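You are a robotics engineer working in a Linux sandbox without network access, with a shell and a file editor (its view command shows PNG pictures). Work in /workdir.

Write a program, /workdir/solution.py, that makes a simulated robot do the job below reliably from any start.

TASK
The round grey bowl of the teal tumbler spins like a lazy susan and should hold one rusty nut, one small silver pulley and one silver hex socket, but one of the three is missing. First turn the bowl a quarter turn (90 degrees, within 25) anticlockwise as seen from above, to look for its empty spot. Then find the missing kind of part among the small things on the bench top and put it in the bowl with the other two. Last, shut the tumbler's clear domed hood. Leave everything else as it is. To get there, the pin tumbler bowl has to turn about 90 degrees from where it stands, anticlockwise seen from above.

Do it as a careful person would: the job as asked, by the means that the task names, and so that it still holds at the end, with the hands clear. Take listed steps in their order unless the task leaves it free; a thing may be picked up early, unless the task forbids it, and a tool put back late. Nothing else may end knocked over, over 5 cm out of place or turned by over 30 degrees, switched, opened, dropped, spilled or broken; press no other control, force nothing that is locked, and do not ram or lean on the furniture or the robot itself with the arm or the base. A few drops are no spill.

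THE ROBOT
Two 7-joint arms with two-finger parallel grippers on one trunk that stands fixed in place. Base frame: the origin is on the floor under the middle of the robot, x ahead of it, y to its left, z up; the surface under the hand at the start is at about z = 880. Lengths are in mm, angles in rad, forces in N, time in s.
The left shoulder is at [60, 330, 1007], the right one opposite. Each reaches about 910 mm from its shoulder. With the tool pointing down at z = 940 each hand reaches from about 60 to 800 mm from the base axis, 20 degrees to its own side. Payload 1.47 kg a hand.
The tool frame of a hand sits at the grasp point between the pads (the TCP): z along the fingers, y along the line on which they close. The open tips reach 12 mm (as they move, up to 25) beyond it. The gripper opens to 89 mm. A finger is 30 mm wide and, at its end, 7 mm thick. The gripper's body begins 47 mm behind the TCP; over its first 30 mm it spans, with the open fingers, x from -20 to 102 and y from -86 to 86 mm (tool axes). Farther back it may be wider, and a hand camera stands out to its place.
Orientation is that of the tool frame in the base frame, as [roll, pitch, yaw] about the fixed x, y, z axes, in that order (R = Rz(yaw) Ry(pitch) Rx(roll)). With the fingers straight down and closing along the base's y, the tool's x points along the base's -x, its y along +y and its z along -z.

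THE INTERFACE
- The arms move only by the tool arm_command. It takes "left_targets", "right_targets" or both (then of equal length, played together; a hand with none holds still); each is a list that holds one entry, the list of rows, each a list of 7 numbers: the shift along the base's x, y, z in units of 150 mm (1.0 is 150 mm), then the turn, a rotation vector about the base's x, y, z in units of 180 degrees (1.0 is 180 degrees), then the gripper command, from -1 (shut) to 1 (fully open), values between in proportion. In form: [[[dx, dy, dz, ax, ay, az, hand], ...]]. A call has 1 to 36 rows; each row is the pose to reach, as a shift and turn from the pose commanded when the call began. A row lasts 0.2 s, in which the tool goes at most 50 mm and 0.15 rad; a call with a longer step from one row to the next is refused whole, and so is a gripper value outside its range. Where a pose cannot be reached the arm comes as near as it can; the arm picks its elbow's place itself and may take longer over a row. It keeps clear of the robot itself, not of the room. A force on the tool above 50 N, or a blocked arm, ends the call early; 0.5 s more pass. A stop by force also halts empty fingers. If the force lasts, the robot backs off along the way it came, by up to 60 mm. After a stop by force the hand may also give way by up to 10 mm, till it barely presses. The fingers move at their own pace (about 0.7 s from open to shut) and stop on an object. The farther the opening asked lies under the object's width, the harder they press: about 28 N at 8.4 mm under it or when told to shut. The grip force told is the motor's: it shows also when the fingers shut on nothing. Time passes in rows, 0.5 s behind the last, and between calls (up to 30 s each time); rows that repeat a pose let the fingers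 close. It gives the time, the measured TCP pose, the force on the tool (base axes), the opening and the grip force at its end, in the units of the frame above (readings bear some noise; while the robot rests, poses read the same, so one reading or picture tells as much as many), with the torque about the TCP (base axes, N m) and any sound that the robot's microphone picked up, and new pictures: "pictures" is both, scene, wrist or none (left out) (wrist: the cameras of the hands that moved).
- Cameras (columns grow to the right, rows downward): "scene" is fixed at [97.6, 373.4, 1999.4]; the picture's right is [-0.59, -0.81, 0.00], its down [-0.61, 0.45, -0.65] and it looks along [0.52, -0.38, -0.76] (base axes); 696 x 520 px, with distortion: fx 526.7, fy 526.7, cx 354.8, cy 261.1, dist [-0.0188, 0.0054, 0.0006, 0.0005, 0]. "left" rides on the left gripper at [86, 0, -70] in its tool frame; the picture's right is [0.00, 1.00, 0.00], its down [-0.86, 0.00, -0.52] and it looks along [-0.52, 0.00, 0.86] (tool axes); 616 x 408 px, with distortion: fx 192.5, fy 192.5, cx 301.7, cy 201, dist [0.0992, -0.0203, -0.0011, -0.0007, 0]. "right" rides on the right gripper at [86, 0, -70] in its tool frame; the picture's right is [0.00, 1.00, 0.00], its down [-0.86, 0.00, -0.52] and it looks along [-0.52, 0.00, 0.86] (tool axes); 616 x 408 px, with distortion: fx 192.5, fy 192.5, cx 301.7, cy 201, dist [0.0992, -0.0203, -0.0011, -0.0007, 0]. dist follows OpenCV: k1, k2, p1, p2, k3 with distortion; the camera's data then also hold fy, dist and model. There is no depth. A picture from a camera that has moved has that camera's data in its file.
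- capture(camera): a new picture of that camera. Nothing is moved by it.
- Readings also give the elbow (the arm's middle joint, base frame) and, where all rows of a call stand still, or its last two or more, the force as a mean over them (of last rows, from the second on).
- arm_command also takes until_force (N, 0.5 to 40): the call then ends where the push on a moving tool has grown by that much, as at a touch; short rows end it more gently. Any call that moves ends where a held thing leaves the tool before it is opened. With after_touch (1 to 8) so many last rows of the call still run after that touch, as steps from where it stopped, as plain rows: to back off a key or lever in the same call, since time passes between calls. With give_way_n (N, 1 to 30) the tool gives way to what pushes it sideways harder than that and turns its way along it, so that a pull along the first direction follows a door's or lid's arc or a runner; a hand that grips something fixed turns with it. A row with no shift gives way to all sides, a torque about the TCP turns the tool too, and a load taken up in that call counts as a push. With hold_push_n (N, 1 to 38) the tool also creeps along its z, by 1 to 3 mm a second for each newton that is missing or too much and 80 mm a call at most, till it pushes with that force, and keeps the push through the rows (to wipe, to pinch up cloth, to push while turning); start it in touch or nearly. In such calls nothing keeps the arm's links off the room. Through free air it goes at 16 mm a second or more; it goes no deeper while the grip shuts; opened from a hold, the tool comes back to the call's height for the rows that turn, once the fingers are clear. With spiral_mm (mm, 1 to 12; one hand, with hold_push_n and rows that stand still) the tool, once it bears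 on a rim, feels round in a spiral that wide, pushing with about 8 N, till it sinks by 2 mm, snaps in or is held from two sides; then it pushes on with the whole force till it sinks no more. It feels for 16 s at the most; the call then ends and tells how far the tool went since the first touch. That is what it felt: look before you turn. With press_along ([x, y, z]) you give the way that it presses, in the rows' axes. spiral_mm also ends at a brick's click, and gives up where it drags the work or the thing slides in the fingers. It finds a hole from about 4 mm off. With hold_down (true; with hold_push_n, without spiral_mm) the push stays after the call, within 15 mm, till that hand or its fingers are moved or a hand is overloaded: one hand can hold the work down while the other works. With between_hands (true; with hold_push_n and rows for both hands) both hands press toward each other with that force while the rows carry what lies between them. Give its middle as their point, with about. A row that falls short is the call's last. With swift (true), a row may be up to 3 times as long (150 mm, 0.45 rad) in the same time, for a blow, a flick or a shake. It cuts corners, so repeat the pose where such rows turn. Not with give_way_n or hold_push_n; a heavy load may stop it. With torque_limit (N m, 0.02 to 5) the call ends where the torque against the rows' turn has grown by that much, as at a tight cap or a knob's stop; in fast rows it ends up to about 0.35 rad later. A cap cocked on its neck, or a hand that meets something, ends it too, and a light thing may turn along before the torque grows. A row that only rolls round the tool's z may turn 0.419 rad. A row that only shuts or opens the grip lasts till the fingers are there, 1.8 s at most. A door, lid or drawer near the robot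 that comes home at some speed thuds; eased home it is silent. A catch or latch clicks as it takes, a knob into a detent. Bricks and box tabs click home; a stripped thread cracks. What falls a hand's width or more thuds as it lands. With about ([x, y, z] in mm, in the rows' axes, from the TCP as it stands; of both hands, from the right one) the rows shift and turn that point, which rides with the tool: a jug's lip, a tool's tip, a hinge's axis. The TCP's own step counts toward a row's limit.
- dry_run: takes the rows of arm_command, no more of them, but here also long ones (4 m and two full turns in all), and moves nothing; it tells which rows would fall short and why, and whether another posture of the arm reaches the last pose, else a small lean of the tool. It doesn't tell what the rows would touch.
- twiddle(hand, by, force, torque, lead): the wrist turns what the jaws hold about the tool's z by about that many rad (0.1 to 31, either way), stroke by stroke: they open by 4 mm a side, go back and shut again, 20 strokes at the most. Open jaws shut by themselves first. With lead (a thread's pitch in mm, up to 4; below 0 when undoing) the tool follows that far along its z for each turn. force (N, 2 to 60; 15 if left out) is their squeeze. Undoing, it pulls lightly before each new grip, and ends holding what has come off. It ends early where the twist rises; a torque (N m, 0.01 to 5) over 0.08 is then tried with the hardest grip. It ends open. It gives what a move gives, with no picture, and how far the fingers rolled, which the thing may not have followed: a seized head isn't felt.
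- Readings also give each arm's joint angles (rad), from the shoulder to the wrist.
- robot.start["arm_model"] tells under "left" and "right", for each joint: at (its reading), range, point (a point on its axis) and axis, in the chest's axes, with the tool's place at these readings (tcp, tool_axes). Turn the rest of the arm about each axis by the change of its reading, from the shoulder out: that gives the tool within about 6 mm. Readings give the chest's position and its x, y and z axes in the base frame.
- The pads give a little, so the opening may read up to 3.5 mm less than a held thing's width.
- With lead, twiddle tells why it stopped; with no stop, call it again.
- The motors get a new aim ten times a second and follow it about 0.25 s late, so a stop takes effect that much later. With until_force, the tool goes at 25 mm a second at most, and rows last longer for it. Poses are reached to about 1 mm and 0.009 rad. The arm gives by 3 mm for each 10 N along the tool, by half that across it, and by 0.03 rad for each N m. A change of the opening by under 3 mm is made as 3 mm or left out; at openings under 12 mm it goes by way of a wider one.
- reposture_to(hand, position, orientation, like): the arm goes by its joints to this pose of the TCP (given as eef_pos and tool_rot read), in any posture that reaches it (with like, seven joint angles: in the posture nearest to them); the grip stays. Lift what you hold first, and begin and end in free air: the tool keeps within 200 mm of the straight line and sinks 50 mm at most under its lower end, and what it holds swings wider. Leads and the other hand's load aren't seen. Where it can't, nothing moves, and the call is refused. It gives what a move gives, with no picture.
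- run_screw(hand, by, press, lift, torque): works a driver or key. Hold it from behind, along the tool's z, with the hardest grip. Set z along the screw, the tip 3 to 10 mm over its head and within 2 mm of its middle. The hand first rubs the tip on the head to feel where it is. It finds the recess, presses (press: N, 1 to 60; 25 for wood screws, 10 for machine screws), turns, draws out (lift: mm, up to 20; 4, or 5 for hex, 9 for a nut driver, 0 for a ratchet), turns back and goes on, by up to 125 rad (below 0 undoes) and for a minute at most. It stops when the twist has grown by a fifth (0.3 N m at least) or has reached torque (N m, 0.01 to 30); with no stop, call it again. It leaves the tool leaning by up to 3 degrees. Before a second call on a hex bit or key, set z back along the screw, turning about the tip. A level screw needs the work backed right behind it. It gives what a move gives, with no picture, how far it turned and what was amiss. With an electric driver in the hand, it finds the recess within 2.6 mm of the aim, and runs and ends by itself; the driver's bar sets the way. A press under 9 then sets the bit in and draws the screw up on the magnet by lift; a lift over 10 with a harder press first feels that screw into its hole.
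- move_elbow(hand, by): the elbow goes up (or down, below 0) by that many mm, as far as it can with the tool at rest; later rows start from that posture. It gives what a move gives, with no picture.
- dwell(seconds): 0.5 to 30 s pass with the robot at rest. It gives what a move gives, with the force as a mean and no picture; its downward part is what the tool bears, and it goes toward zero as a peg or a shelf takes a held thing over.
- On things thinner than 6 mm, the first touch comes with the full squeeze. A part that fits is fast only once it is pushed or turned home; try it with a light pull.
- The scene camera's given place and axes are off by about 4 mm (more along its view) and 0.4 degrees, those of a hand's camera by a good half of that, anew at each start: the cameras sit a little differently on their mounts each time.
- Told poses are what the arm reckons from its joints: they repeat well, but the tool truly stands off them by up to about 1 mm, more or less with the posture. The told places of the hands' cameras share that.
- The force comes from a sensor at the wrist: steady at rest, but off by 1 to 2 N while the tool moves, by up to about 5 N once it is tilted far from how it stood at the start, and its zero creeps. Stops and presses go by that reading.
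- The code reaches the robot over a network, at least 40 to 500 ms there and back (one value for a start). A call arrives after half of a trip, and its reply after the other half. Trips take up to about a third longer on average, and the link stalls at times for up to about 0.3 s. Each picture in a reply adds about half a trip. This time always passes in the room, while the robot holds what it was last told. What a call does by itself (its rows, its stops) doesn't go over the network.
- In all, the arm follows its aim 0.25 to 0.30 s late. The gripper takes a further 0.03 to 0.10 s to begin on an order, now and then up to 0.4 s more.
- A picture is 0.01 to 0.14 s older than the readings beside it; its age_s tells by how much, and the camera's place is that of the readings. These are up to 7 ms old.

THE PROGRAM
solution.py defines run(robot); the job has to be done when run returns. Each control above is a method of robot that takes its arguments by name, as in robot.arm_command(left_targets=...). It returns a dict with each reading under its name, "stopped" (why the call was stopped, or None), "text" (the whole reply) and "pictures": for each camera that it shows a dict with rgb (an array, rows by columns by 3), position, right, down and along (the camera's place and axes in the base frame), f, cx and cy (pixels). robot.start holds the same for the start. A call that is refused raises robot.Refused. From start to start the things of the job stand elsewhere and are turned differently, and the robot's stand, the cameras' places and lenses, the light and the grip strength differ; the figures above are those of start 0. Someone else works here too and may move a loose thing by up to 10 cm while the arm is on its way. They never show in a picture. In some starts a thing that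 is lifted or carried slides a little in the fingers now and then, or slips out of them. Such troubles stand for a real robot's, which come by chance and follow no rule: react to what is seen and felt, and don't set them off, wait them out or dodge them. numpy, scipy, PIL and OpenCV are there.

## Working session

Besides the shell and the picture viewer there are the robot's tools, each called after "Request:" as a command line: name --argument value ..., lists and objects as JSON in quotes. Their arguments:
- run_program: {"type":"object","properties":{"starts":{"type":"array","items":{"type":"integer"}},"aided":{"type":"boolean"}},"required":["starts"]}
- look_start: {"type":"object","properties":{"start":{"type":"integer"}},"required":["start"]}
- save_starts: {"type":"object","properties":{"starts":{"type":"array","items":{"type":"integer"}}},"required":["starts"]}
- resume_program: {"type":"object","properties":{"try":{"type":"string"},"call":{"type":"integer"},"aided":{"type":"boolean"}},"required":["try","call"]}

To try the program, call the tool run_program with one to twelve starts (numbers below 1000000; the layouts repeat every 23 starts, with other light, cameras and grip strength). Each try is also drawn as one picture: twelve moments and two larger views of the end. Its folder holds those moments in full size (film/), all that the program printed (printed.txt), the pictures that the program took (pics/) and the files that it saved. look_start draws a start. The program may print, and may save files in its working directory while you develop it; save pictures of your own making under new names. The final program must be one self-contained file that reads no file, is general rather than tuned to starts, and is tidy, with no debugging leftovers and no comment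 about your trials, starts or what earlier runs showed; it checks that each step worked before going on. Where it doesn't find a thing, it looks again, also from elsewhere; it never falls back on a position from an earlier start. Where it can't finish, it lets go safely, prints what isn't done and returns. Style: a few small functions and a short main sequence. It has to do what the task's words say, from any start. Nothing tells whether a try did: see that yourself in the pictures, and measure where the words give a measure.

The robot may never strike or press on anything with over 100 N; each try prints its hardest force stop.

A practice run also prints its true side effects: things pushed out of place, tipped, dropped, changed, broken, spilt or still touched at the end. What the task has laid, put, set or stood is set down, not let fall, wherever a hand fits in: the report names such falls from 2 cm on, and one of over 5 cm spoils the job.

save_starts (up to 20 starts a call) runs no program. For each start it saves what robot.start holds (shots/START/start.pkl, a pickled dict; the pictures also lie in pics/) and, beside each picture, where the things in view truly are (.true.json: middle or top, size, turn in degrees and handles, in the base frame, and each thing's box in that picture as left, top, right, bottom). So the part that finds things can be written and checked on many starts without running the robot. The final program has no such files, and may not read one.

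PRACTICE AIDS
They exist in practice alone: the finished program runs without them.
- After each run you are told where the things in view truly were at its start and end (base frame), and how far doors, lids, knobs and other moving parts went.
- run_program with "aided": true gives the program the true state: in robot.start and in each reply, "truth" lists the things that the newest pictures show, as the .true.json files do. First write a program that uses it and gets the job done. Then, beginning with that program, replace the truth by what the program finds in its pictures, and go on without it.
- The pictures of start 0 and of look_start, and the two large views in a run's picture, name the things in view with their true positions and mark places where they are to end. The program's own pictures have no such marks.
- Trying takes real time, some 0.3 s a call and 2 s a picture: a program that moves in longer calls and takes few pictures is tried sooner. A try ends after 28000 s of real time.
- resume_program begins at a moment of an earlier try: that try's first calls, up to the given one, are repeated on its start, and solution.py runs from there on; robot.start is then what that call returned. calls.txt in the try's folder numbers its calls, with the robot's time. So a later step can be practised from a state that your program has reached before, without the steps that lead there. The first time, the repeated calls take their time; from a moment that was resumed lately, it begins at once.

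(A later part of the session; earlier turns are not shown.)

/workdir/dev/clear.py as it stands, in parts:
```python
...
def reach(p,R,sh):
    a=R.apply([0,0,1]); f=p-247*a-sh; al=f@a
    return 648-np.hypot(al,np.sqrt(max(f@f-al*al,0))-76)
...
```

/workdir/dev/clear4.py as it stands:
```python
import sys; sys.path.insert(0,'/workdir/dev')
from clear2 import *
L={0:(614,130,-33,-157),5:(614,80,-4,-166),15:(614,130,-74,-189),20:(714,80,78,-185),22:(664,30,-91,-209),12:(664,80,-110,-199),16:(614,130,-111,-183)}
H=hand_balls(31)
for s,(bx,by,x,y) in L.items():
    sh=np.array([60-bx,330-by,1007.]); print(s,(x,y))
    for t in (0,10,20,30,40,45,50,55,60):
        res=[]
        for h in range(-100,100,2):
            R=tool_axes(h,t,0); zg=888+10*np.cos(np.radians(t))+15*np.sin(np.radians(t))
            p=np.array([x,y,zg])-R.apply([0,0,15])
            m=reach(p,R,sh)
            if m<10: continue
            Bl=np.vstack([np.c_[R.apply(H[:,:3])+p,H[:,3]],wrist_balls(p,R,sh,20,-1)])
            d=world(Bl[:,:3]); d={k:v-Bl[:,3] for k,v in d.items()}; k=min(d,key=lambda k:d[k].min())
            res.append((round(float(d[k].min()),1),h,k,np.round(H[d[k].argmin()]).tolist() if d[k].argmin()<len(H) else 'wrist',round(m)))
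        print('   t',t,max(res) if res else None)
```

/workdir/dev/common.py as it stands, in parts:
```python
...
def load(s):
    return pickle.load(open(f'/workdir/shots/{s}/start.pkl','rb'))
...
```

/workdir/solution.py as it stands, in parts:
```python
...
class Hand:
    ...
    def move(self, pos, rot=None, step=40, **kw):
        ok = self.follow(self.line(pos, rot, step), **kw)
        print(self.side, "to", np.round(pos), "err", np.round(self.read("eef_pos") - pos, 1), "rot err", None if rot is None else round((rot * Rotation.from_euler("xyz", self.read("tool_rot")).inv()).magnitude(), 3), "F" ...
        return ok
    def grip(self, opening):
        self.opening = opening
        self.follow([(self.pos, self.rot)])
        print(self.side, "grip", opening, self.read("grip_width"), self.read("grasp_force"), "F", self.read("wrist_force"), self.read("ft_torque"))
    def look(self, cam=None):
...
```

Request:
run_program --starts '[20]' --aided true

```text
start 20: the program ran to its end; ended at 10 s after 6 calls; force stops 0; side effects: none; picture: runs/006_start20/film.png
truly, at the start (base frame, mm): pin tumbler bowl middle [714.0, 80.0, 988.0], turned to -0.0 degrees (shut 0.0, open 360.0); sixteen millimeter hex socket middle [792.0, -105.0, 897.0], turned -153.0 degrees; pin tumbler bowl floor top [714.0, 80.0, 976.0], turned -90.0 degrees; pin tumbler hood middle [816.0, 80.0, 1227.0], turned to 110.0 degrees (shut 0.0, open 110.0); powder coat oven door middle [585.0, 520.0, 1068.0], turned to -0.0 degrees (shut 0.0, open 85.0); settled yellow quart paint can middle [475.0, -500.0, 941.0], turned -90.0 degrees; paint shaker lid middle [709.0, -300.0, 1124.0], turned to -0.0 degrees (shut 0.0, open 110.0); powder coat oven timer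 dial middle [581.0, 398.0, 924.0], turned to 0.0 degrees (shut 0.0, open 120.0); paint shaker timer dial middle [591.0, -382.0, 924.0], turned to 0.0 degrees (shut 0.0, open 120.0); paint shaker start button middle [596.0, -220.0, 905.0], slid to -0.0 (shut 0.0, open 3.0); powder coat oven heat dial middle [581.0, 520.0, 924.0], turned to 0.0 degrees (shut 0.0, open 120.0); lead screw coupler middle [608.0, 250.0, 892.0], turned 90.0 degrees
truly, at the end (base frame, mm): pin tumbler bowl middle [714.0, 80.0, 988.0], turned to -0.0 degrees (shut 0.0, open 360.0); sixteen millimeter hex socket middle [792.0, -105.0, 897.0], turned -153.0 degrees; pin tumbler bowl floor top [714.0, 80.0, 976.0], turned -90.0 degrees; pin tumbler hood middle [816.0, 80.0, 1227.0], turned to 110.0 degrees (shut 0.0, open 110.0); belt pulley middle [684.0, 80.0, 984.0], turned 90.0 degrees; pin tumbler timer dial middle [601.0, 18.0, 924.0], turned to 0.0 degrees (shut 0.0, open 120.0); pin tumbler start button middle [606.0, 140.0, 905.0], slid to -0.0 (shut 0.0, open 3.0); pin tumbler middle [720.0, 80.0, 990.0], turned -90.0 degrees; lead screw coupler middle [608.0, 250.0, 892.0], turned 90.0 degrees; settled yellow quart paint can middle [475.0, -500.0, 941.0], turned -90.0 degrees; paint shaker lid middle [709.0, -300.0, 1124.0], turned to -0.0 degrees (shut 0.0, open 110.0); paint shaker timer dial middle [591.0, -382.0, 924.0], turned to 0.0 degrees (shut 0.0, open 120.0); powder coat oven timer dial middle [581.0, 398.0, 924.0], turned to 0.0 degrees (shut 0.0, open 120.0); paint shaker start button middle [596.0, -220.0, 905.0], slid to -0.0 (shut 0.0, open 3.0)
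truly, parts that move: pin tumbler bowl turns from 0 (shut) to 360 (open) degrees: -0 at the start, -0 to -0 on the way, -0 at the end; pin tumbler hood turns from 0 (shut) to 110 (open) degrees: 110 at the start, 110 to 110 on the way, 110 at the end; powder coat oven door turns from 0 (shut) to 85 (open) degrees: -0 at the start, -0 to -0 on the way, -0 at the end; paint shaker lid turns from 0 (shut) to 110 (open) degrees: -0 at the start, -0 to -0 on the way, -0 at the end; powder coat oven timer dial turns from 0 (shut) to 120 (open) degrees: 0 at the start, 0 to 0 on the way, 0 at the end; paint shaker timer dial turns from 0 (shut) to 120 (open) degrees: 0 at the start, 0 to 0 on the way, 0 at the end; paint shaker start button slides from 0 (shut) to 3 (open) mm: -0 at the start, -0 to -0 on the way, -0 at the end; powder coat oven heat dial turns from 0 (shut) to 120 (open) degrees: 0 at the start, 0 to 0 on the way, 0 at the end
left to [ 327  330 1230] err [ 0.1  0.1 -0.3] rot err 0.004 F [0.1 0.1 0.1] q [ 0.991 -0.677 -0.478  1.73  -0.325  2.014 -1.107] elbow [1.000e-01 4.670e+02 1.264e+03] t 3.3
left to [ 327  330 1230] err [ 0.3  0.3 -0.4] rot err 0.003 F [0.3 0.1 0. ] q [ 0.489 -0.567 -0.265  1.749 -0.148  1.941  0.209] elbow [ -35.1  396.  1281.2] t 6.7
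left to [ 514.   80. 1180.] err [0.4 0.6 0.4] rot err 0.003 F [ 2.5 -1.6 -0.5] q [ 0.204 -0.421  0.36   2.238 -0.815  0.524  1.162] elbow [ -17.1  327.1 1294.9] t 9.2
{'stopped': None, 'text': 'every row is in reach', 'every row is in reach': '', 'pictures': {}}
{'stopped': None, 'text': 'left hand would fall short: row 2, 3 (row 2: the arm is stretched; short by 196.0 mm and 0.0 rad; no clear posture reaches the last pose from here)', 'left hand would fall short': 'row 2, 3 (row 2: the arm is stretched; short by 196.0 mm and 0.0 rad; no clear posture reaches the last pose from here)', 'pictures': {}}
{'stopped': None, 'text': 'every row is in reach', 'every row is in reach': '', 'pictures': {}}
```

```bash
mkdir -p /workdir/src && cd /workdir
cat > src/a_core.py <<'EOF'
"""Turn the tumbler's bowl a quarter turn, add the part that it lacks and shut its hood.

The left hand does the work, guided by its own camera. Lengths are in mm, angles in degrees.
"""
from collections import namedtuple
from itertools import product

import cv2
import numpy as np
from scipy import ndimage
from scipy.spatial.transform import Rotation

BENCH = 880.0
UP = np.array([0.0, 0.0, 1.0])

# The tumbler's build, in its own frame: z along the bowl's axis, x towards its back.
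BASE = np.array([[-104, -110, BENCH], [116, 110, BENCH + 90]])
BACK = np.array([[103, -110, BENCH], [116, 110, BENCH + 221]])
DIAL = np.array([[-131, -78, BENCH], [-104, -46, BENCH + 60]])
FLOOR_RADIUS, FLOOR = 67.0, BENCH + 96
RIM_RADIUS, RIM = 82.5, BENCH + 160
HINGE = np.array([106, 0, BENCH + 221])
TAB = np.array([-222, 0, -118])  # the shut hood's handle, from the hinge
TAB_WIDTH = 70
HOOD_OPEN = 110
HOME = np.array([-200, 0, BENCH + 240])  # free air in front of it, where the hand may turn

Kind = namedtuple("Kind", "name radius bore height")
NUT = Kind("rusty nut", 14.0, 6.5, 16.0)
PULLEY = Kind("silver pulley", 9.0, 2.5, 16.0)
SOCKET = Kind("hex socket", 12.5, 8.5, 34.0)
KINDS = (NUT, PULLEY, SOCKET)
Part = namedtuple("Part", "kind foot lying score")  # lying: its axis' heading, None if it stands

UPRIGHT = 10  # the most that the hand can lean inside the bowl


class Failure(Exception):
    """A step did not work."""


def turn(axis, degrees):
    return Rotation.from_euler(axis, degrees, degrees=True)


def unit(vectors):
    return vectors / np.linalg.norm(vectors, axis=-1, keepdims=True)


def tool_axes(heading, tilt):
    """Fingers leaning by tilt from straight down towards heading, the camera on the far side."""
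    heading, tilt = np.broadcast_arrays(heading, tilt)
    return turn("ZYZ", np.stack([heading, 180 - tilt, np.full(tilt.shape, 180)], axis=-1))


class Frame:
    """The tumbler's frame."""

    def __init__(self, x, y, yaw=0.0):
        self.origin, self.yaw = np.array([x, y, 0.0]), yaw
        self.axes = turn("z", yaw).as_matrix()

    def at(self, points):
        return self.origin + np.asarray(points) @ self.axes.T

    def local(self, points):
        return (points - self.origin) @ self.axes

    def pose(self, point, heading, tilt):
        return self.at(point), tool_axes(self.yaw + heading, tilt)


class Hand:
    """One arm, commanded by absolute poses: pairs of a position and a rotation."""

    def __init__(self, robot, side):
        self.robot, self.side, self.reply = robot, side, robot.start
        self.shoulder = np.add(robot.start["chest position"], robot.start["arm_model"][side]["point"][0])
        self.opening = 89.0
        self.camera_shift = np.zeros(3)
        self.pos, self.rot = self.measured()

    def read(self, name):
        return np.array(self.reply[f"{self.side}_{name}"], float)

    def measured(self):
        return self.read("eef_pos"), Rotation.from_euler("xyz", self.read("tool_rot"))

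    def targets(self, poses):
        rows = [[*(pos - self.pos) / 150, *(rot * self.rot.inv()).as_rotvec() / np.pi, self.opening / 44.5 - 1]
                for pos, rot in poses]
        return {f"{self.side}_targets": [rows]}

    def steps(self, poses, step):
        rows, (start, start_rot) = [], (self.pos, self.rot)
        for pos, rot in poses:
            swing = (rot * start_rot.inv()).as_rotvec()
            count = 1 + int(max(np.linalg.norm(pos - start) / step, np.linalg.norm(swing) / 0.13))
            rows += [(start + (pos - start) * t, Rotation.from_rotvec(swing * t) * start_rot)
                     for t in np.arange(1, count + 1) / count]
            start, start_rot = pos, rot
        return rows

    def move(self, *poses, step=40, **guard):
        """Go through the poses; tell whether the hand got there. Only a guarded move may stop."""
        rows = self.steps(poses, step)
        for first in range(0, len(rows), 36):
            batch = rows[first:first + 36]
            self.reply = self.robot.arm_command(**self.targets(batch), **guard)
            stop = self.reply["stopped"]
            if stop:
                self.pos, self.rot = self.measured()
                if guard and "force" in stop:
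                    return False
                raise Failure(stop)
            self.pos, self.rot = batch[-1]
        if np.linalg.norm(self.read("eef_pos") - self.pos) > 10:
            raise Failure("the arm fell short of its aim")
        return True

    def shifted(self, shift):
        return self.pos + shift, self.rot

    def backed(self, distance):
        return self.shifted(self.rot.apply([0, 0, -distance]))

    def grip(self, opening):
        self.opening = opening
        self.move((self.pos, self.rot))
        return float(self.read("grip_width"))

    def holds(self):
        return self.read("grip_width") > self.opening + 3

    def reaches(self, *poses):
        return "fall short" not in self.robot.dry_run(**self.targets(poses))["text"]

    def look(self):
        self.reply = self.robot.capture(camera=self.side)
        return View(self.reply["pictures"][self.side], self.camera_shift)


EOF
cat > src/c_plan.py <<'EOF'
def box_distance(points, box):
    outside = np.maximum(box[0] - points, points - box[1])
    return np.linalg.norm(np.maximum(outside, 0), axis=-1) + np.minimum(outside.max(axis=-1), 0)


def tumbler_distance(points):
    """How far points in the tumbler's frame are from it, with its hood open."""
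    x, y, z = np.moveaxis(points, -1, 0)
    wall = np.interp(z, [FLOOR, RIM], [FLOOR_RADIUS, RIM_RADIUS - 3]) + 1.5
    bowl = np.hypot(np.hypot(x, y) - wall, np.maximum(z - RIM, 0)) - 2
    x, y, z = np.moveaxis((points - HINGE) @ turn("y", HOOD_OPEN).as_matrix(), -1, 0)
    shell = np.hypot(np.minimum(x + 102, 0), y) - 108
    hood = np.linalg.norm([shell, np.maximum(abs(z + 66) - 66, 0), np.maximum(x, 0)], axis=0) - 2
    return np.min([bowl, hood] + [box_distance(points, box) for box in (BASE, BACK, DIAL)], axis=0)


def hand_balls(opening):
    """The fingers, the gripper and its camera as balls (x, y, z, radius) in the tool's frame."""
    pad, knuckle = opening / 2, 46.5 + 0.4 * opening
    rods = [((-11, pad + 4, 21), (-11, pad + 8, -16), 4), ((11, pad + 4, 21), (11, pad + 8, -16), 4),
            ((0, pad + 7, -22), (0, knuckle, -46), 7.5),
            ((-8, 38, -59), (-21, 31, -145), 12), ((14, 38, -59), (21, 31, -145), 12),
            ((-45, 10, -92), (-45, 10, -110), 14), ((89, 0, -79), (88, 0, -80), 21),
            ((0, 40, -160), (0, 52, -160), 10), ((0, 0, -180), (0, 0, -250), 40)]
    balls = [(x, side * y, z, radius) for start, end, radius in rods for side in (1, -1)
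             for x, y, z in np.linspace(start, end, 2 + int(np.linalg.norm(np.subtract(start, end)) / radius))]
    return np.unique(balls, axis=0)


def clearance(hand, room, pos, rot, opening):
    """The room's least distance from the hand and wrist, for rows of poses; far below 0 out of reach."""
    balls, axes = hand_balls(opening), rot.as_matrix().reshape(-1, 3, 3)
    centres = pos[:, None] + balls[:, :3] @ axes.transpose(0, 2, 1)
    along = axes[:, :, 2]
    flange = pos - 247 * along
    across = unit(np.cross(hand.shoulder - flange, along))
    wrist = flange + 76 * np.cross(along, across)
    housing = np.stack([wrist - 50 * across, wrist, wrist + 50 * across], axis=1)
    free = np.minimum((room.distance(centres) - balls[:, 3]).min(axis=1), room.distance(housing).min(axis=1) - 45)
    return np.where(np.linalg.norm(wrist - hand.shoulder, axis=1) < 635, free, -1000)


def route(hand, room, start, goal, rot):
    """Poses from start to goal that bend away from whatever is near."""
    bends = np.array(list(product(np.linspace(-1, 1, 5), repeat=3)))
    path = [start]
    while np.linalg.norm(goal - path[-1]) > 20:
        ahead = unit(goal - path[-1])
        ways = ahead + 1.01 * bends
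        ways = unit(ways[ways @ ahead > 0.35 * np.linalg.norm(ways, axis=1)])
        free = clearance(hand, room, path[-1] + 12 * ways, rot, hand.opening)
        path.append(path[-1] + 12 * ways[np.argmax(np.minimum(free, 30) + 5 * ways @ ahead)])
    return [(pos, rot) for pos in path + [goal]]


def span(part, heading):
    """The part's width between jaws of that heading."""
    if part.lying is None:
        return np.full(np.shape(heading), 2 * part.kind.radius)
    skew = np.radians(heading - part.lying)
    return 2 * part.kind.radius * abs(np.cos(skew)) + part.kind.height * abs(np.sin(skew))


def grip_point(part, foot, heading, tilt):
    """Where the TCP is while the pads hold the part, when that rests on foot."""
    under_tips = part.kind.height / 4 if part.lying is None else 3
    height = under_tips + 10 * np.cos(np.radians(tilt)) + 15 * np.sin(np.radians(tilt))
    return foot + np.multiply.outer(height, UP) - tool_axes(heading, tilt).apply([0, 0, 15])


Grasp = namedtuple("Grasp", "pos heading tilt opening margin")


def plan_grasp(hand, room, part, foot, tilts, widths=None):
    """The hand's pose and opening round the part on foot that leave the most room for error."""
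    heading, tilt = np.array(list(product(range(-90, 91, 2), tilts)), float).T
    pos, rot = grip_point(part, foot, heading, tilt), tool_axes(heading, tilt)
    width = span(part, heading) if widths is None else np.full(len(pos), widths)
    plans = []
    for opening in np.arange(6, 31, 6) + width.min():
        free = clearance(hand, room, pos, rot, opening)
        margin = np.minimum(free, (opening - width) / 2 + 1)
        merit = (np.minimum(margin, 11) + 0.05 * np.minimum(free, 40) + 4 * (tilt <= UPRIGHT) * (margin > 5)
                 - 0.2 * width - 0.005 * abs(heading + 20) - 0.01 * tilt)
        i = np.argmax(merit)
        plans.append((merit[i], Grasp(pos[i], heading[i], tilt[i], opening, margin[i])))
    grasp = max(plans, key=lambda plan: plan[0])[1]
    if grasp.margin < -2:
        raise Failure(f"there is no room for the hand round the {part.kind.name}")
    return grasp


EOF
cat > src/d_steps.py <<'EOF'
def rim_pose(tumbler, angle, back=0):
    """Jaws astride the bowl's leaning wall at that angle, or drawn back from there."""
    spin = turn("z", angle)
    rot = turn("z", tumbler.yaw) * spin * turn("y", 10) * tool_axes(90, 0)
    return tumbler.at(spin.apply([RIM_RADIUS - 2, 0, RIM - 4])) + rot.apply([0, 0, -back]), rot


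def stroke_rim(hand, tumbler, by):
    """Pinch the near side of the rim and carry it round the bowl's axis."""
    angles = 172 + np.linspace(-by / 2, by / 2, 16)
    above = rim_pose(tumbler, angles[0], back=70)
    hand.opening = 30
    hand.move((tumbler.at(HOME), above[1]), above)
    if hand.move(rim_pose(tumbler, angles[0]), step=5, until_force=5) and hand.grip(0) > 1:
        hand.move(*[rim_pose(tumbler, angle) for angle in angles[1:]], until_force=20)
    hand.grip(30)
    hand.move(hand.backed(70), (tumbler.at(HOME), hand.rot))


def turn_bowl(hand, tumbler, before):
    """Turn the bowl till its parts stand a quarter turn on from where they were; return them."""
    for _ in range(5):
        parts = look_in_bowl(hand, tumbler)
        left = 90 - bowl_turn(tumbler, before, parts)
        if abs(left) < 8:
            return parts
        stroke_rim(hand, tumbler, left / np.ceil(abs(left) / 50))
    raise Failure("the bowl does not follow the hand")


def go_home(hand, room):
    hand.move(*route(hand, room, hand.pos, room.tumbler.at(HOME), hand.rot))


def pick(hand, room, part):
    """Take the part off the bench, after a second look from close by; return the grasp."""
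    grasp = plan_grasp(hand, room, part, part.foot, range(UPRIGHT, 61, 5))
    rot = tool_axes(grasp.heading, grasp.tilt)
    hand.opening = grasp.opening
    way_out = route(hand, room, grasp.pos + 50 * UP, room.tumbler.at(HOME), rot)
    near = 2 + int(grasp.tilt / 10)
    print("grasp", np.round(grasp.pos), grasp[1:], "route", len(way_out), min(clearance(hand, room, p[None], r, hand.opening)[0] for p, r in way_out))
    hand.move(*way_out[:near - 1:-1])
    shift = find_again(hand.look(), part).foot - part.foot
    print("shift", shift)
    if np.linalg.norm(shift) > 6:
        raise Failure(f"the {part.kind.name} has moved")
    way_in = [(pos + shift, rot) for pos, _ in way_out[near::-1]] + [(grasp.pos + shift, rot)]
    if not hand.move(*way_in, step=5, until_force=5):
        raise Failure(f"the hand met something on its way to the {part.kind.name}")
    hand.look()
    hand.grip(0)
    print("width", hand.read("grip_width"), hand.read("grasp_force"), hand.read("wrist_force"))
    if not hand.holds():
        raise Failure(f"the fingers missed the {part.kind.name}")
    hand.move(hand.shifted(50 * UP), step=10)
    return grasp


def lower(hand, pos, opening):
    """Sink towards pos till what is held touches down, let go of it and rise again."""
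    top = hand.pos, hand.rot
    if hand.move((pos + 15 * UP, hand.rot), step=5, until_force=4):
        hand.move((pos - 15 * UP, hand.rot), step=2, until_force=3)
    print("touched down at", hand.pos - pos, hand.read("wrist_force"), hand.read("grip_width"))
    if hand.pos[2] > pos[2] + 25:
        hand.move(top, step=10)
        raise Failure("something is in the way of the part")
    hand.grip(opening)
    hand.move(top, step=10)


def put_on_bench(hand, room, part, grasp):
    pos = grip_point(part, room.open_spot(), grasp.heading, grasp.tilt)
    hand.move(*route(hand, room, hand.pos, pos + 50 * UP, hand.rot))
    lower(hand, pos, grasp.opening + 6)


def put_in_bowl(hand, room, part, contents):
    width = float(hand.read("grip_width"))
    place = plan_grasp(hand, room, part, empty_spot(room.tumbler, contents), [UPRIGHT], width)
    print("place", np.round(room.tumbler.local(place.pos)), place[1:])
    home, rot = room.tumbler.at(HOME), tool_axes(place.heading, place.tilt)
    go_home(hand, room)
    hand.move(*route(hand, room, place.pos + (RIM - FLOOR + 30) * UP, home, rot)[::-1])
    lower(hand, place.pos, min(place.opening, width + 12))


def empty_spot(tumbler, contents):
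    """The place on the bowl's floor that is farthest from its wall and from the parts in it."""
    spots = tumbler.at([(x, y, FLOOR) for x, y in product(range(-24, 25, 3), repeat=2)])
    room = [np.linalg.norm(spots - part.foot, axis=1) - part.kind.radius for part in contents]
    room.append(FLOOR_RADIUS - 10 - np.linalg.norm(spots - tumbler.at([0, 0, FLOOR]), axis=1))
    return spots[np.argmax(np.min(room, axis=0))]


def add_missing_part(hand, tumbler, contents):
    """Bring the kind that the bowl lacks; one that needs a leaning hand goes by way of the open bench."""
    kind, = set(KINDS) - {part.kind for part in contents}
    for _ in range(7):
        room, part = search_bench(hand, tumbler, kind)
        try:
            grasp = pick(hand, room, part)
            if grasp.tilt <= UPRIGHT:
                put_in_bowl(hand, room, part, contents)
            else:
                put_on_bench(hand, room, part, grasp)
        except Failure as trouble:
            print("Trying again:", trouble)
            hand.move(hand.shifted(50 * UP), step=10)
        go_home(hand, room)
        if len(look_in_bowl(hand, tumbler)) == len(KINDS):
            return
    raise Failure(f"the {kind.name} could not be brought to the bowl")


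def tab_pose(tumbler, angle, taken_at):
    """Jaws round the ends of the hood's handle, having turned with it since the angle taken_at."""
    tilt = np.interp(taken_at, [37, 73, 110], [38, 55, 80]) + taken_at - angle
    pos, rot = tumbler.pose(HINGE + turn("y", angle).apply(TAB - [3, 0, 0]), 0, tilt)
    return pos - rot.apply([0, 0, 8]), rot


def stroke_hood(hand, tumbler, start):
    """Take the hood by its handle and swing it a part of its way; the last part eases it home."""
    end = start - start / np.ceil(start / 40)
    pos, rot = tab_pose(tumbler, start, start)
    hand.opening = 89
    before = pos + rot.apply([0, 0, -60]), rot
    hand.move(before)
    hand.look()
    if hand.move((pos, rot), step=5, until_force=5) and hand.grip(TAB_WIDTH - 4) > TAB_WIDTH - 3.5:
        print("tab", hand.read("grip_width"), hand.read("grasp_force"), hand.read("wrist_force"), hand.read("joint angles"))
        hand.move(*[tab_pose(tumbler, angle, start) for angle in np.linspace(start, max(end, 6), 16)])
        print("swung", hand.read("grip_width"), hand.read("grasp_force"), hand.read("wrist_force"), hand.read("joint angles"))
        if end < 1:
            hand.move(*[tab_pose(tumbler, angle, start) for angle in np.linspace(6, -4, 24)], until_force=8)
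            print("home", hand.pos - tab_pose(tumbler, 0, start)[0], hand.read("wrist_force"))
    else:
        print("no tab", hand.read("grip_width"), hand.read("grasp_force"), hand.read("wrist_force"))
    hand.grip(89)
    hand.move(hand.backed(80))


def shut_hood(hand, tumbler):
    for _ in range(7):
        angle = hood_angle(hand, tumbler)
        print("hood", angle)
        if angle < 2:
            return
        stroke_hood(hand, tumbler, angle)
    raise Failure("the hood does not shut")


def run(robot):
    hand, idle = Hand(robot, "left"), Hand(robot, "right")
    idle.move(idle.shifted([-100, -250, 60]))
    hand.opening = 0
    hand.move((hand.pos, turn("z", 90) * hand.rot), (hand.pos, tool_axes(0, 0)))
    tumbler = find_tumbler(hand, robot.start["pictures"])
    before = look_in_bowl(hand, tumbler)
    contents = turn_bowl(hand, tumbler, before)
    tumbler = measure_tumbler(hand, tumbler)
    add_missing_part(hand, tumbler, contents)
    tumbler = measure_tumbler(hand, tumbler)
    shut_hood(hand, tumbler)
EOF
cat > src/b_truth.py <<'EOF'
STATE = {}
class View:
    def __init__(self, picture, shift=0):
        self.picture = picture
def T(name): return STATE[name]
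def find_tumbler(hand, pictures):
    B = T("pin tumbler bowl")["centre"]
    rng = np.random.default_rng(int(B[0] + B[1]) + int(pictures["left"]["rgb"][100, 100, 0]))
    rough = Frame(B[0] + rng.uniform(-30, 30), B[1] + rng.uniform(-30, 30))
    hand.move(rough.pose([-230, 0, BENCH + 300], 0, 40)); TAG[0] = "cal"; hand.look()
    measure_tumbler(hand, rough)
    return measure_tumbler(hand, Frame(B[0], B[1]))
def measure_tumbler(hand, tumbler):
    hand.opening = 89
    hand.move(tumbler.pose([-200, 0, BENCH + 300], 0, 60)); TAG[0] = "tumbler"; hand.look()
    B = T("pin tumbler bowl")["centre"]
    return Frame(B[0], B[1])
def look_in_bowl(hand, tumbler):
    hand.opening = 89
    hand.move(tumbler.pose([-150, 0, BENCH + 200], 0, 50)); TAG[0] = "bowl"; hand.look()
    hand.move(tumbler.pose([-120, 0, BENCH + 230], 0, 45)); TAG[0] = "bowl2"; hand.look()
    hand.move((tumbler.at(HOME), hand.rot))
    a = T("pin tumbler bowl")["now"]
    parts = [Part(k, tumbler.at(turn("z", a).apply([x, y, FLOOR])), None, 1) for k, x, y in ((NUT, 2, -27), (PULLEY, -30, 0))]
    s = np.array(T("sixteen millimeter hex socket")["centre"])
    if s[2] > 970: parts.append(Part(SOCKET, np.array([s[0], s[1], FLOOR]), None, 1))
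    TAG[0] = "other"
    return parts
def bowl_turn(tumbler, before, parts):
    a, b = (tumbler.local(p[0].foot) for p in (before, parts))
    return np.degrees(np.angle(complex(*b[:2]) / complex(*a[:2])))
class Room:
    def __init__(self, tumbler): self.tumbler = tumbler
    def distance(self, points):
        p = self.tumbler.local(points)
        boxes = [((-114, -510, 880), (126, -250, 1180)), ((-293, -634, 880), (-185, -526, 1180)), ((-130, 262, 880), (150, 620, 1180))]
        return np.min([tumbler_distance(p)] + [box_distance(p, np.array(b)) for b in boxes], axis=0)
    def open_spot(self): return self.tumbler.at([-220, -130, BENCH])
def true_part(kind):
    s = T("sixteen millimeter hex socket")
    lying = None
    if abs(s["centre"][2] - 897) > 2: print("SOCKET NOT UPRIGHT", s); lying = s["turn"]
    return Part(kind, np.array([s["centre"][0], s["centre"][1], BENCH]), lying, 1)
def search_bench(hand, tumbler, kind):
    hand.opening = 0
    for x, y, z, h, t in ((-220, 185, 300, 0, 50), (-220, 0, 300, 0, 45), (-220, -180, 300, 0, 50), (-120, -180, 320, 0, 45), (-220, -380, 320, -10, 45)):
        hand.move(tumbler.pose([x, y, BENCH + z], h, t)); TAG[0] = "survey"; hand.look()
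    hand.move(tumbler.pose([-220, 0, BENCH + 300], 0, 45))
    TAG[0] = "near"
    return Room(tumbler), true_part(kind)
def find_again(view, part):
    TAG[0] = "grasp"
    return true_part(part.kind)
def hood_angle(hand, tumbler):
    hand.opening = 89
    hand.move(tumbler.pose([-260, 0, BENCH + 300], 0, 95)); TAG[0] = "hood"; hand.look()
    hand.move(tumbler.pose([-260, -120, BENCH + 300], 20, 95)); TAG[0] = "hood2"; hand.look()
    hand.move(tumbler.pose([-260, 0, BENCH + 300], 0, 80))
    TAG[0] = "tab"
    return T("pin tumbler hood")["now"]


EOF
cat > src/z_log.py <<'EOF'


# ---- dev harness
import pickle, traceback
TAG = ["other"]
if "STATE" not in globals(): STATE = {}
class Spy:
    def __init__(self, robot):
        self.robot, self.start, self.Refused, self.log = robot, robot.start, robot.Refused, []
        self.note("start", {}, robot.start)
    def note(self, name, kw, r):
        for t in r.get("truth", []) or []: STATE[t["name"]] = t
        e = {k: v for k, v in r.items() if k not in ("text", "pictures")}
        e.update(call=name, tag=TAG[0], opts={k: v for k, v in kw.items() if "targets" not in k}, state=dict(STATE), pictures=r.get("pictures"))
        heard = [l for l in r["text"].split("\n") if "heard" in l]
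        if heard: print("   [", len(self.log), heard, "]")
        if r.get("stopped"): print("   [", len(self.log), "stopped:", r["stopped"][:60], r.get("left_wrist_force"), "]")
        self.log.append(e)
    def __getattr__(self, name):
        def call(**kw):
            r = getattr(self.robot, name)(**kw); self.note(name, kw, r); return r
        return call
real_run = run
def run(robot):
    np.set_printoptions(precision=1, suppress=True, linewidth=200)
    spy = Spy(robot)
    try: real_run(spy)
    except Exception: traceback.print_exc(); print(traceback.format_exc()[-600:])
    for e in spy.log:
        for p in (e["pictures"] or {}).values(): p.pop("rgb", None)
    pickle.dump(spy.log, open("log.pkl", "wb"))
EOF
cat > dev/build.sh <<'EOF'
#!/bin/bash
cd /workdir/src
case $1 in
 aided) cat a_core.py b_truth.py c_plan.py d_steps.py z_log.py;;
 log) cat a_core.py b_see.py c_plan.py d_steps.py z_log.py;;
 final) cat a_core.py b_see.py c_plan.py d_steps.py;;
esac > ../solution.py
python -m py_compile ../solution.py
EOF
chmod +x dev/build.sh; dev/build.sh aided; python - <<'EOF'
import json
print(json.dumps([t for t in json.load(open('/workdir/shots/0/pics/000_scene.true.json'))['things'] if 'socket' in t['name'] or 'hood' in t['name']]))
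EOF
head -20 runs/005_start20/calls.txt
```

```text
[{"name": "sixteen millimeter hex socket", "centre": [581.0, -27.0, 897.0], "size": [25.0, 25.0, 34.0], "yaw": -98.0, "tilt": 0, "foot_top_z": [880.0, 914.0], "box": [367, 355, 378, 372]}, {"name": "pin tumbler hood", "centre": [716.0, 130.0, 1227.0], "handles": [[685.0, 130.0, 1350.0]], "moves": "turns", "axis": [0.0, 1.0, 0.0], "pivot": [720.0, 130.0, 1101.0], "now": 110.0, "shut_open": [0.0, 110.0], "box": [207, 214, 353, 364]}]
1 3.3 s arm_command
2 6.7 s arm_command
3 8.8 s arm_command
4 13.0 s arm_command
5 14.0 s arm_command
6 14.2 s capture
7 17.7 s arm_command
8 17.9 s capture
9 20.2 s arm_command
10 20.5 s capture
11 22.8 s arm_command
12 23.0 s capture
13 26.8 s arm_command
14 28.8 s arm_command
15 30.7 s arm_command
16 30.9 s capture
17 32.4 s arm_command
18 32.6 s capture
19 34.3 s arm_command
20 34.5 s capture
```

Request:
run_program --starts '[20,3]' --aided true

```text
start 20: the program ran to its end; ended at 88 s after 51 calls; force stops 0; side effects: none; picture: runs/007_start20/film.png
truly, at the start (base frame, mm): pin tumbler bowl middle [714.0, 80.0, 988.0], turned to -0.0 degrees (shut 0.0, open 360.0); sixteen millimeter hex socket middle [792.0, -105.0, 897.0], turned -153.0 degrees; pin tumbler bowl floor top [714.0, 80.0, 976.0], turned -90.0 degrees; pin tumbler hood middle [816.0, 80.0, 1227.0], turned to 110.0 degrees (shut 0.0, open 110.0); powder coat oven door middle [585.0, 520.0, 1068.0], turned to -0.0 degrees (shut 0.0, open 85.0); settled yellow quart paint can middle [475.0, -500.0, 941.0], turned -90.0 degrees; paint shaker lid middle [709.0, -300.0, 1124.0], turned to -0.0 degrees (shut 0.0, open 110.0); powder coat oven timer dial middle [581.0, 398.0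, 924.0], turned to 0.0 degrees (shut 0.0, open 120.0); paint shaker timer dial middle [591.0, -382.0, 924.0], turned to 0.0 degrees (shut 0.0, open 120.0); paint shaker start button middle [596.0, -220.0, 905.0], slid to -0.0 (shut 0.0, open 3.0); powder coat oven heat dial middle [581.0, 520.0, 924.0], turned to 0.0 degrees (shut 0.0, open 120.0); lead screw coupler middle [608.0, 250.0, 892.0], turned 90.0 degrees
truly, at the end (base frame, mm): pin tumbler bowl middle [714.0, 80.0, 988.0], turned to 90.1 degrees (shut 0.0, open 360.0); sixteen millimeter hex socket middle [792.0, -105.0, 897.0], turned -153.0 degrees; pin tumbler bowl floor top [714.0, 80.0, 976.0], turned 0.0 degrees; pin tumbler hood middle [816.0, 80.0, 1227.0], turned to 110.0 degrees (shut 0.0, open 110.0); paint shaker lid middle [709.0, -300.0, 1124.0], turned to -0.0 degrees (shut 0.0, open 110.0); paint shaker cradle middle [714.0, -300.0, 998.0], slid to -0.0 (shut -30.0, open 30.0); paint shaker start button middle [596.0, -220.0, 905.0], slid to -0.0 (shut 0.0, open 3.0); paint shaker timer dial middle [591.0, -382.0, 924.0], turned to 0.0 degrees (shut 0.0, open 120.0); paint shaker middle [720.0, -300.0, 1000.0], turned -90.0 degrees; settled yellow quart paint can middle [475.0, -500.0, 941.0], turned -90.0 degrees; pin tumbler timer dial middle [601.0, 18.0, 924.0], turned to 0.0 degrees (shut 0.0, open 120.0); belt pulley middle [714.0, 50.0, 984.0], turned -180.0 degrees
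truly, parts that move: pin tumbler bowl turns from 0 (shut) to 360 (open) degrees: -0 at the start, -0.9 to 90.1 on the way, 90.1 at the end; pin tumbler hood turns from 0 (shut) to 110 (open) degrees: 110 at the start, 110 to 110 on the way, 110 at the end; powder coat oven door turns from 0 (shut) to 85 (open) degrees: -0 at the start, -0 to -0 on the way, -0 at the end; paint shaker lid turns from 0 (shut) to 110 (open) degrees: -0 at the start, -0 to -0 on the way, -0 at the end; powder coat oven timer dial turns from 0 (shut) to 120 (open) degrees: 0 at the start, 0 to 0 on the way, 0 at the end; paint shaker timer dial turns from 0 (shut) to 120 (open) degrees: 0 at the start, 0 to 0 on the way, 0 at the end; paint shaker start button slides from 0 (shut) to 3 (open) mm: -0 at the start, -0 to -0 on the way, -0 at the end; powder coat oven heat dial turns from 0 (shut) to 120 (open) degrees: 0 at the start, 0 to 0 on the way, 0 at the end
Traceback (most recent call last):
  File "solution.py", line 489, in run
    try: real_run(spy)
         ~~~~~~~~^^^^^
  File "solution.py", line 460, in run
    add_missing_part(hand, tumbler, contents)
    ~~~~~~~~~~~~~~~~^^^^^^^^^^^^^^^^^^^^^^^^^
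  File "solution.py", line 397, in add_missing_part
    room, part = search_bench(hand, tumbler, kind)
                 ~~~~~~~~~~~~^^^^^^^^^^^^^^^^^^^^^
  File "solution.py", line 189, in search_bench
    hand.move(tumbler.pose([x, y, BENCH + z], h, t)); TAG[0] = "survey"; hand.look()
    ~~~~~~~~~^^^^^^^^^^^^^^^^^^^^^^^^^^^^^^^^^^^^^^^
  File "solution.py", line 118, in move
    raise Failure("the arm fell short of its aim")
<run_path>.Failure: the arm fell short of its aim
tion.py", line 460, in run
    add_missing_part(hand, tumbler, contents)
    ~~~~~~~~~~~~~~~~^^^^^^^^^^^^^^^^^^^^^^^^^
  File "solution.py", line 397, in add_missing_part
    room, part = search_bench(hand, tumbler, kind)
                 ~~~~~~~~~~~~^^^^^^^^^^^^^^^^^^^^^
  File "solution.py", line 189, in search_bench
    hand.move(tumbler.pose([x, y, BENCH + z], h, t)); TAG[0] = "survey"; hand.look()
    ~~~~~~~~~^^^^^^^^^^^^^^^^^^^^^^^^^^^^^^^^^^^^^^^
  File "solution.py", line 118, in move
    raise Failure("the arm fell short of its aim")
<run_path>.Failure: the arm fell short of its aim

start 3: the program ran to its end; ended at 131 s after 79 calls; force stops 0; side effects: none; picture: runs/007_start3/film.png
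truly, at the start (base frame, mm): pin tumbler bowl middle [614.0, 130.0, 988.0], turned to -0.0 degrees (shut 0.0, open 360.0); sixteen millimeter hex socket middle [397.0, -139.0, 897.0], turned -30.0 degrees; pin tumbler bowl floor top [614.0, 130.0, 976.0], turned -90.0 degrees; pin tumbler hood middle [716.0, 130.0, 1227.0], turned to 110.0 degrees (shut 0.0, open 110.0); paint shaker lid middle [609.0, -250.0, 1124.0], turned to -0.0 degrees (shut 0.0, open 110.0); settled yellow quart paint can middle [375.0, -450.0, 941.0], turned -90.0 degrees; powder coat oven door middle [485.0, 570.0, 1068.0], turned to -0.0 degrees (shut 0.0, open 85.0); paint shaker timer dial middle [491.0, -332.0, 924.0], turned to 0.0 degrees (shut 0.0, open 120.0); powder coat oven timer dial middle [481.0, 448.0, 924.0], turned to 0.0 degrees (shut 0.0, open 120.0); paint shaker cradle middle [614.0, -250.0, 998.0], slid to -0.0 (shut -30.0, open 30.0); lead screw coupler middle [508.0, 300.0, 892.0], turned 90.0 degrees; pin tumbler start button middle [506.0, 190.0, 905.0], slid to -0.0 (shut 0.0, open 3.0); paint shaker start button middle [496.0, -170.0, 905.0], slid to -0.0 (shut 0.0, open 3.0); belt pulley middle [584.0, 130.0, 984.0], turned 90.0 degrees; powder coat oven heat dial middle [481.0, 570.0, 924.0], turned to 0.0 degrees (shut 0.0, open 120.0); paint shaker middle [620.0, -250.0, 1000.0], turned -90.0 degrees
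truly, at the end (base frame, mm): pin tumbler bowl middle [614.0, 130.0, 988.0], turned to 90.9 degrees (shut 0.0, open 360.0); sixteen millimeter hex socket middle [374.0, 44.0, 893.0], turned -50.0 degrees; pin tumbler bowl floor top [614.0, 130.0, 976.0], turned 1.0 degrees; pin tumbler hood middle [716.0, 130.0, 1227.0], turned to 110.0 degrees (shut 0.0, open 110.0); pin tumbler timer dial middle [501.0, 68.0, 924.0], turned to 0.0 degrees (shut 0.0, open 120.0); belt pulley middle [614.0, 100.0, 984.0], turned -179.0 degrees; pin tumbler start button middle [506.0, 190.0, 905.0], slid to -0.0 (shut 0.0, open 3.0); pin tumbler middle [620.0, 130.0, 990.0], turned -90.0 degrees; lead screw coupler middle [508.0, 300.0, 892.0], turned 90.0 degrees; settled yellow quart paint can middle [375.0, -450.0, 941.0], turned -90.0 degrees; paint shaker start button middle [496.0, -170.0, 905.0], slid to -0.0 (shut 0.0, open 3.0); frothy silicone cup middle [365.0, -730.0, 920.0], turned 90.0 degrees; paint shaker lid middle [609.0, -250.0, 1124.0], turned to -0.0 degrees (shut 0.0, open 110.0)
truly, parts that move: pin tumbler bowl turns from 0 (shut) to 360 (open) degrees: -0 at the start, -0.1 to 90.9 on the way, 90.9 at the end; pin tumbler hood turns from 0 (shut) to 110 (open) degrees: 110 at the start, 110 to 110 on the way, 110 at the end; paint shaker lid turns from 0 (shut) to 110 (open) degrees: -0 at the start, -0 to -0 on the way, -0 at the end; powder coat oven door turns from 0 (shut) to 85 (open) degrees: -0 at the start, -0 to -0 on the way, -0 at the end; paint shaker timer dial turns from 0 (shut) to 120 (open) degrees: 0 at the start, 0 to 0 on the way, 0 at the end; powder coat oven timer dial turns from 0 (shut) to 120 (open) degrees: 0 at the start, 0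 to 0 on the way, 0 at the end; paint shaker cradle slides from -30 (shut) to 30 (open) mm: -0 at the start, -0 to -0 on the way, -0 at the end; pin tumbler start button slides from 0 (shut) to 3 (open) mm: -0 at the start, -0 to -0 on the way, -0 at the end
grasp [ 395. -137.  916.] (np.float64(-54.0), np.float64(10.0), np.float64(49.0), np.float64(13.0)) route 27 34.66902681550405
shift [0. 0. 0.]
width 25.3 25.7 [0.3 0.1 0.5]
place [ -23.   10. 1012.] (np.float64(-24.0), np.float64(10.0), np.float64(43.3), np.float64(9.605408688195489))
   [ 61 ['heard: thud'] ]
   [ 61 stopped: stopped in row 13 (left hand): the held thing left the tool; [0.5, -0.1, 0.4] ]
Trying again: stopped in row 13 (left hand): the held thing left the tool; the commanded pose is now the measured one
SOCKET NOT UPRIGHT {'name': 'sixteen millimeter hex socket', 'centre': [374.0, 44.0, 893.0], 'size': [25.0, 25.0, 34.0], 'yaw': -50.0, 'tilt': 90, 'foot_top_z': [876.0, 910.0]}
Traceback (most recent call last):
  File "solution.py", line 489, in run
    try: real_run(spy)
         ~~~~~~~~^^^^^
  File "solution.py", line 460, in run
    add_missing_part(hand, tumbler, contents)
    ~~~~~~~~~~~~~~~~^^^^^^^^^^^^^^^^^^^^^^^^^
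  File "solution.py", line 397, in add_missing_part
    room, part = search_bench(hand, tumbler, kind)
                 ~~~~~~~~~~~~^^^^^^^^^^^^^^^^^^^^^
  File "solution.py", line 192, in search_bench
    return Room(tumbler), true_part(kind)
                          ~~~~~~~~~^^^^^^
  File "solution.py", line 184, in true_part
    if abs(s["centre"][2] - 897) > 2: print("SOCKET NOT UPRIGHT", s); lying = s["turn"]
                                                                              ~^^^^^^^^
KeyError: 'turn'
part(hand, tumbler, contents)
    ~~~~~~~~~~~~~~~~^^^^^^^^^^^^^^^^^^^^^^^^^
  File "solution.py", line 397, in add_missing_part
    room, part = search_bench(hand, tumbler, kind)
                 ~~~~~~~~~~~~^^^^^^^^^^^^^^^^^^^^^
  File "solution.py", line 192, in search_bench
    return Room(tumbler), true_part(kind)
                          ~~~~~~~~~^^^^^^
  File "solution.py", line 184, in true_part
    if abs(s["centre"][2] - 897) > 2: print("SOCKET NOT UPRIGHT", s); lying = s["turn"]
                                                                              ~^^^^^^^^
KeyError: 'turn'
```

View /workdir/runs/007_start3/film.png

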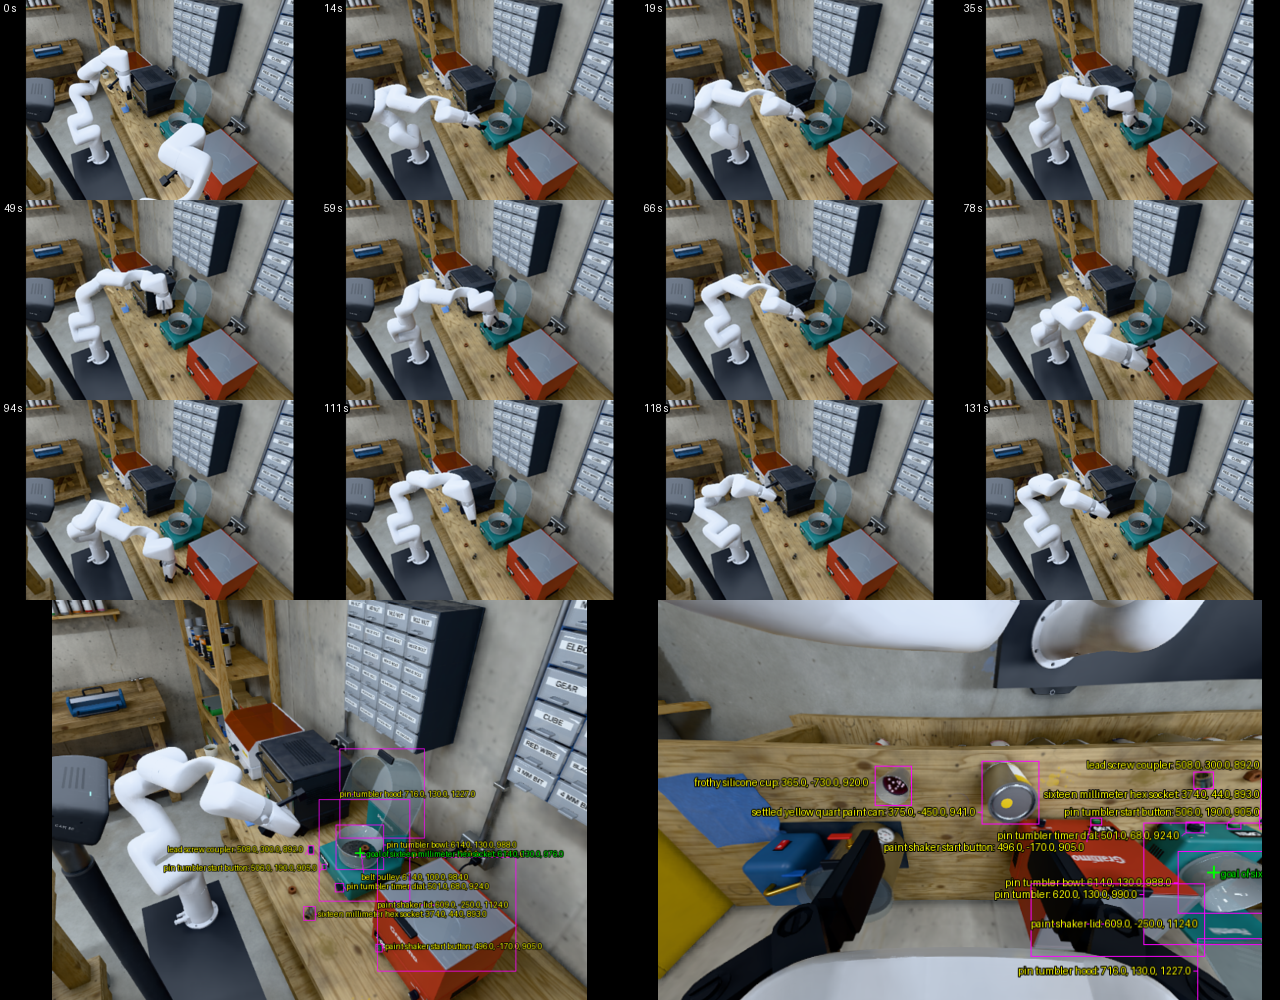

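```bash
cd /workdir && python - <<'EOF'
import pickle, numpy as np
np.set_printoptions(precision=2,suppress=True,linewidth=200)
for r,rg in (('007_start20',range(42,52)),('007_start3',range(42,66))):
    log=pickle.load(open(f'runs/{r}/log.pkl','rb'))
    for i in rg:
        e=log[i]
        if 'left_eef_pos' in e: print(i,e['call'][:7],e['tag'],e['time_s'],np.array(e['left_eef_pos']),np.array(e['left_joint angles']),np.array(e['left_elbow']),e['left_grip_width'],e['left_grasp_force'],e['state']['sixteen millimeter hex socket']['centre'])
EOF
```

```text
43 arm_com tumbler 77.1 [ 493.7  266.2 1179.8] [ 1.17 -0.93 -0.6   2.35 -1.13  1.02  0.93] [   5.   534.1 1216.7] 0.0 16.3 [792.0, -105.0, 897.0]
45 arm_com survey 80.0 [ 494.7   81.6 1180.2] [ 1.38 -0.43 -0.54  2.06 -0.92  1.04  1.14] [  70.8  416.1 1291.9] 0.0 15.7 [792.0, -105.0, 897.0]
47 arm_com survey 83.0 [ 494.1  -98.7 1180.3] [ 1.4   0.08 -0.43  1.65 -0.8   1.01  1.27] [  93.  264. 1295.] 0.0 16.3 [792.0, -105.0, 897.0]
49 arm_com survey 85.4 [ 592.9  -99.9 1200.6] [ 1.21  0.38 -0.52  1.22 -0.39  1.02  0.89] [ 138.   197.1 1262.1] 0.0 16.2 [792.0, -105.0, 897.0]
51 arm_com survey 88.3 [ 519.4 -247.  1200.9] [ 1.16  0.88 -0.39  0.37 -0.27  1.38  0.84] [ 181.2  101.9 1155.1] 0.0 15.8 [792.0, -105.0, 897.0]
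43 arm_com tumbler 70.3 [ 393.2  315.3 1179.9] [ 1.03 -1.31 -0.38  2.54 -1.01  1.24  0.81] [ -63.   572.1 1129.1] 0.0 18.6 [397.0, -139.0, 897.0]
45 arm_com survey 72.3 [ 393.9  129.6 1179.6] [ 1.16 -0.75 -0.21  2.31 -0.84  1.18  1.15] [   6.   482.9 1256. ] 0.0 18.2 [397.0, -139.0, 897.0]
47 arm_com survey 74.2 [ 394.3  -50.4 1180.4] [ 1.18 -0.23 -0.02  1.94 -0.87  1.16  1.41] [  56.   343.9 1304. ] 0.0 18.7 [397.0, -139.0, 897.0]
49 arm_com survey 75.8 [ 494.8  -49.9 1200.5] [ 1.07 -0.03 -0.15  1.68 -0.7   1.07  1.14] [  88.1  296.2 1301.2] 0.0 18.6 [397.0, -139.0, 897.0]
51 arm_com survey 78.0 [ 393.3 -249.8 1200. ] [ 1.3   0.41 -0.07  1.11 -0.68  1.27  1.16] [ 106.2  172.9 1254.8] 0.0 18.3 [397.0, -139.0, 897.0]
53 arm_com survey 81.1 [ 394.   130.4 1179.7] [ 1.17 -0.76 -0.21  2.31 -0.85  1.18  1.15] [   6.   484.9 1255.1] 0.0 18.5 [397.0, -139.0, 897.0]
54 arm_com near 88.6 [ 398.3 -106.3  983.9] [ 1.9   0.27 -1.09  1.87  0.3   0.99 -0.24] [  71.   219.2 1283.1] 48.4 0.0 [397.0, -139.0, 897.0]
56 arm_com grasp 93.7 [ 395.6 -136.9  915.4] [ 1.79  0.45 -0.95  1.87  0.48  0.87 -0.31] [  68.1  170.1 1258. ] 48.4 0.1 [397.0, -139.0, 897.0]
58 arm_com grasp 95.5 [ 395.6 -137.1  915.8] [ 1.79  0.45 -0.95  1.87  0.48  0.87 -0.31] [  68.1  170.1 1258. ] 25.3 25.7 [398.0, -139.0, 897.0]
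59 arm_com grasp 97.4 [ 395.3 -137.1  966.1] [ 1.84  0.39 -1.02  1.8   0.41  0.99 -0.27] [  66.9  186.1 1267. ] 25.3 25.9 [397.0, -139.0, 947.0]
60 arm_com grasp 103.7 [ 414.5  130.4 1119.9] [ 1.69 -0.66 -0.84  1.98 -0.48  1.46 -0.  ] [ 117.2  476.9 1260.1] 25.3 26.2 [416.0, 129.0, 1101.0]
61 arm_com grasp 106.8 [ 498.6  134.6 1113.4] [ 1.67 -0.31 -1.06  1.8  -0.31  1.33  0.24] [ 112.  391. 1294.] 0.0 17.5 [374.0, 44.0, 893.0]
62 arm_com grasp 108.7 [ 498.2  134.4 1163.3] [ 1.68 -0.25 -1.07  1.63 -0.25  1.46  0.19] [ 111.   372.9 1297. ] 0.0 17.1 [374.0, 44.0, 893.0]
63 arm_com grasp 111.2 [ 414.   130.5 1119.9] [ 1.54 -0.56 -0.73  2.   -0.44  1.42  0.47] [  91.   454.1 1276.1] 0.0 17.1 [374.0, 44.0, 893.0]
64 arm_com grasp 113.3 [ 464.4  130.  1080. ] [ 1.13 -0.61 -0.43  2.49 -1.18  0.81  1.38] [  25.   456.1 1274. ] 88.4 0.0 [374.0, 44.0, 893.0]
```

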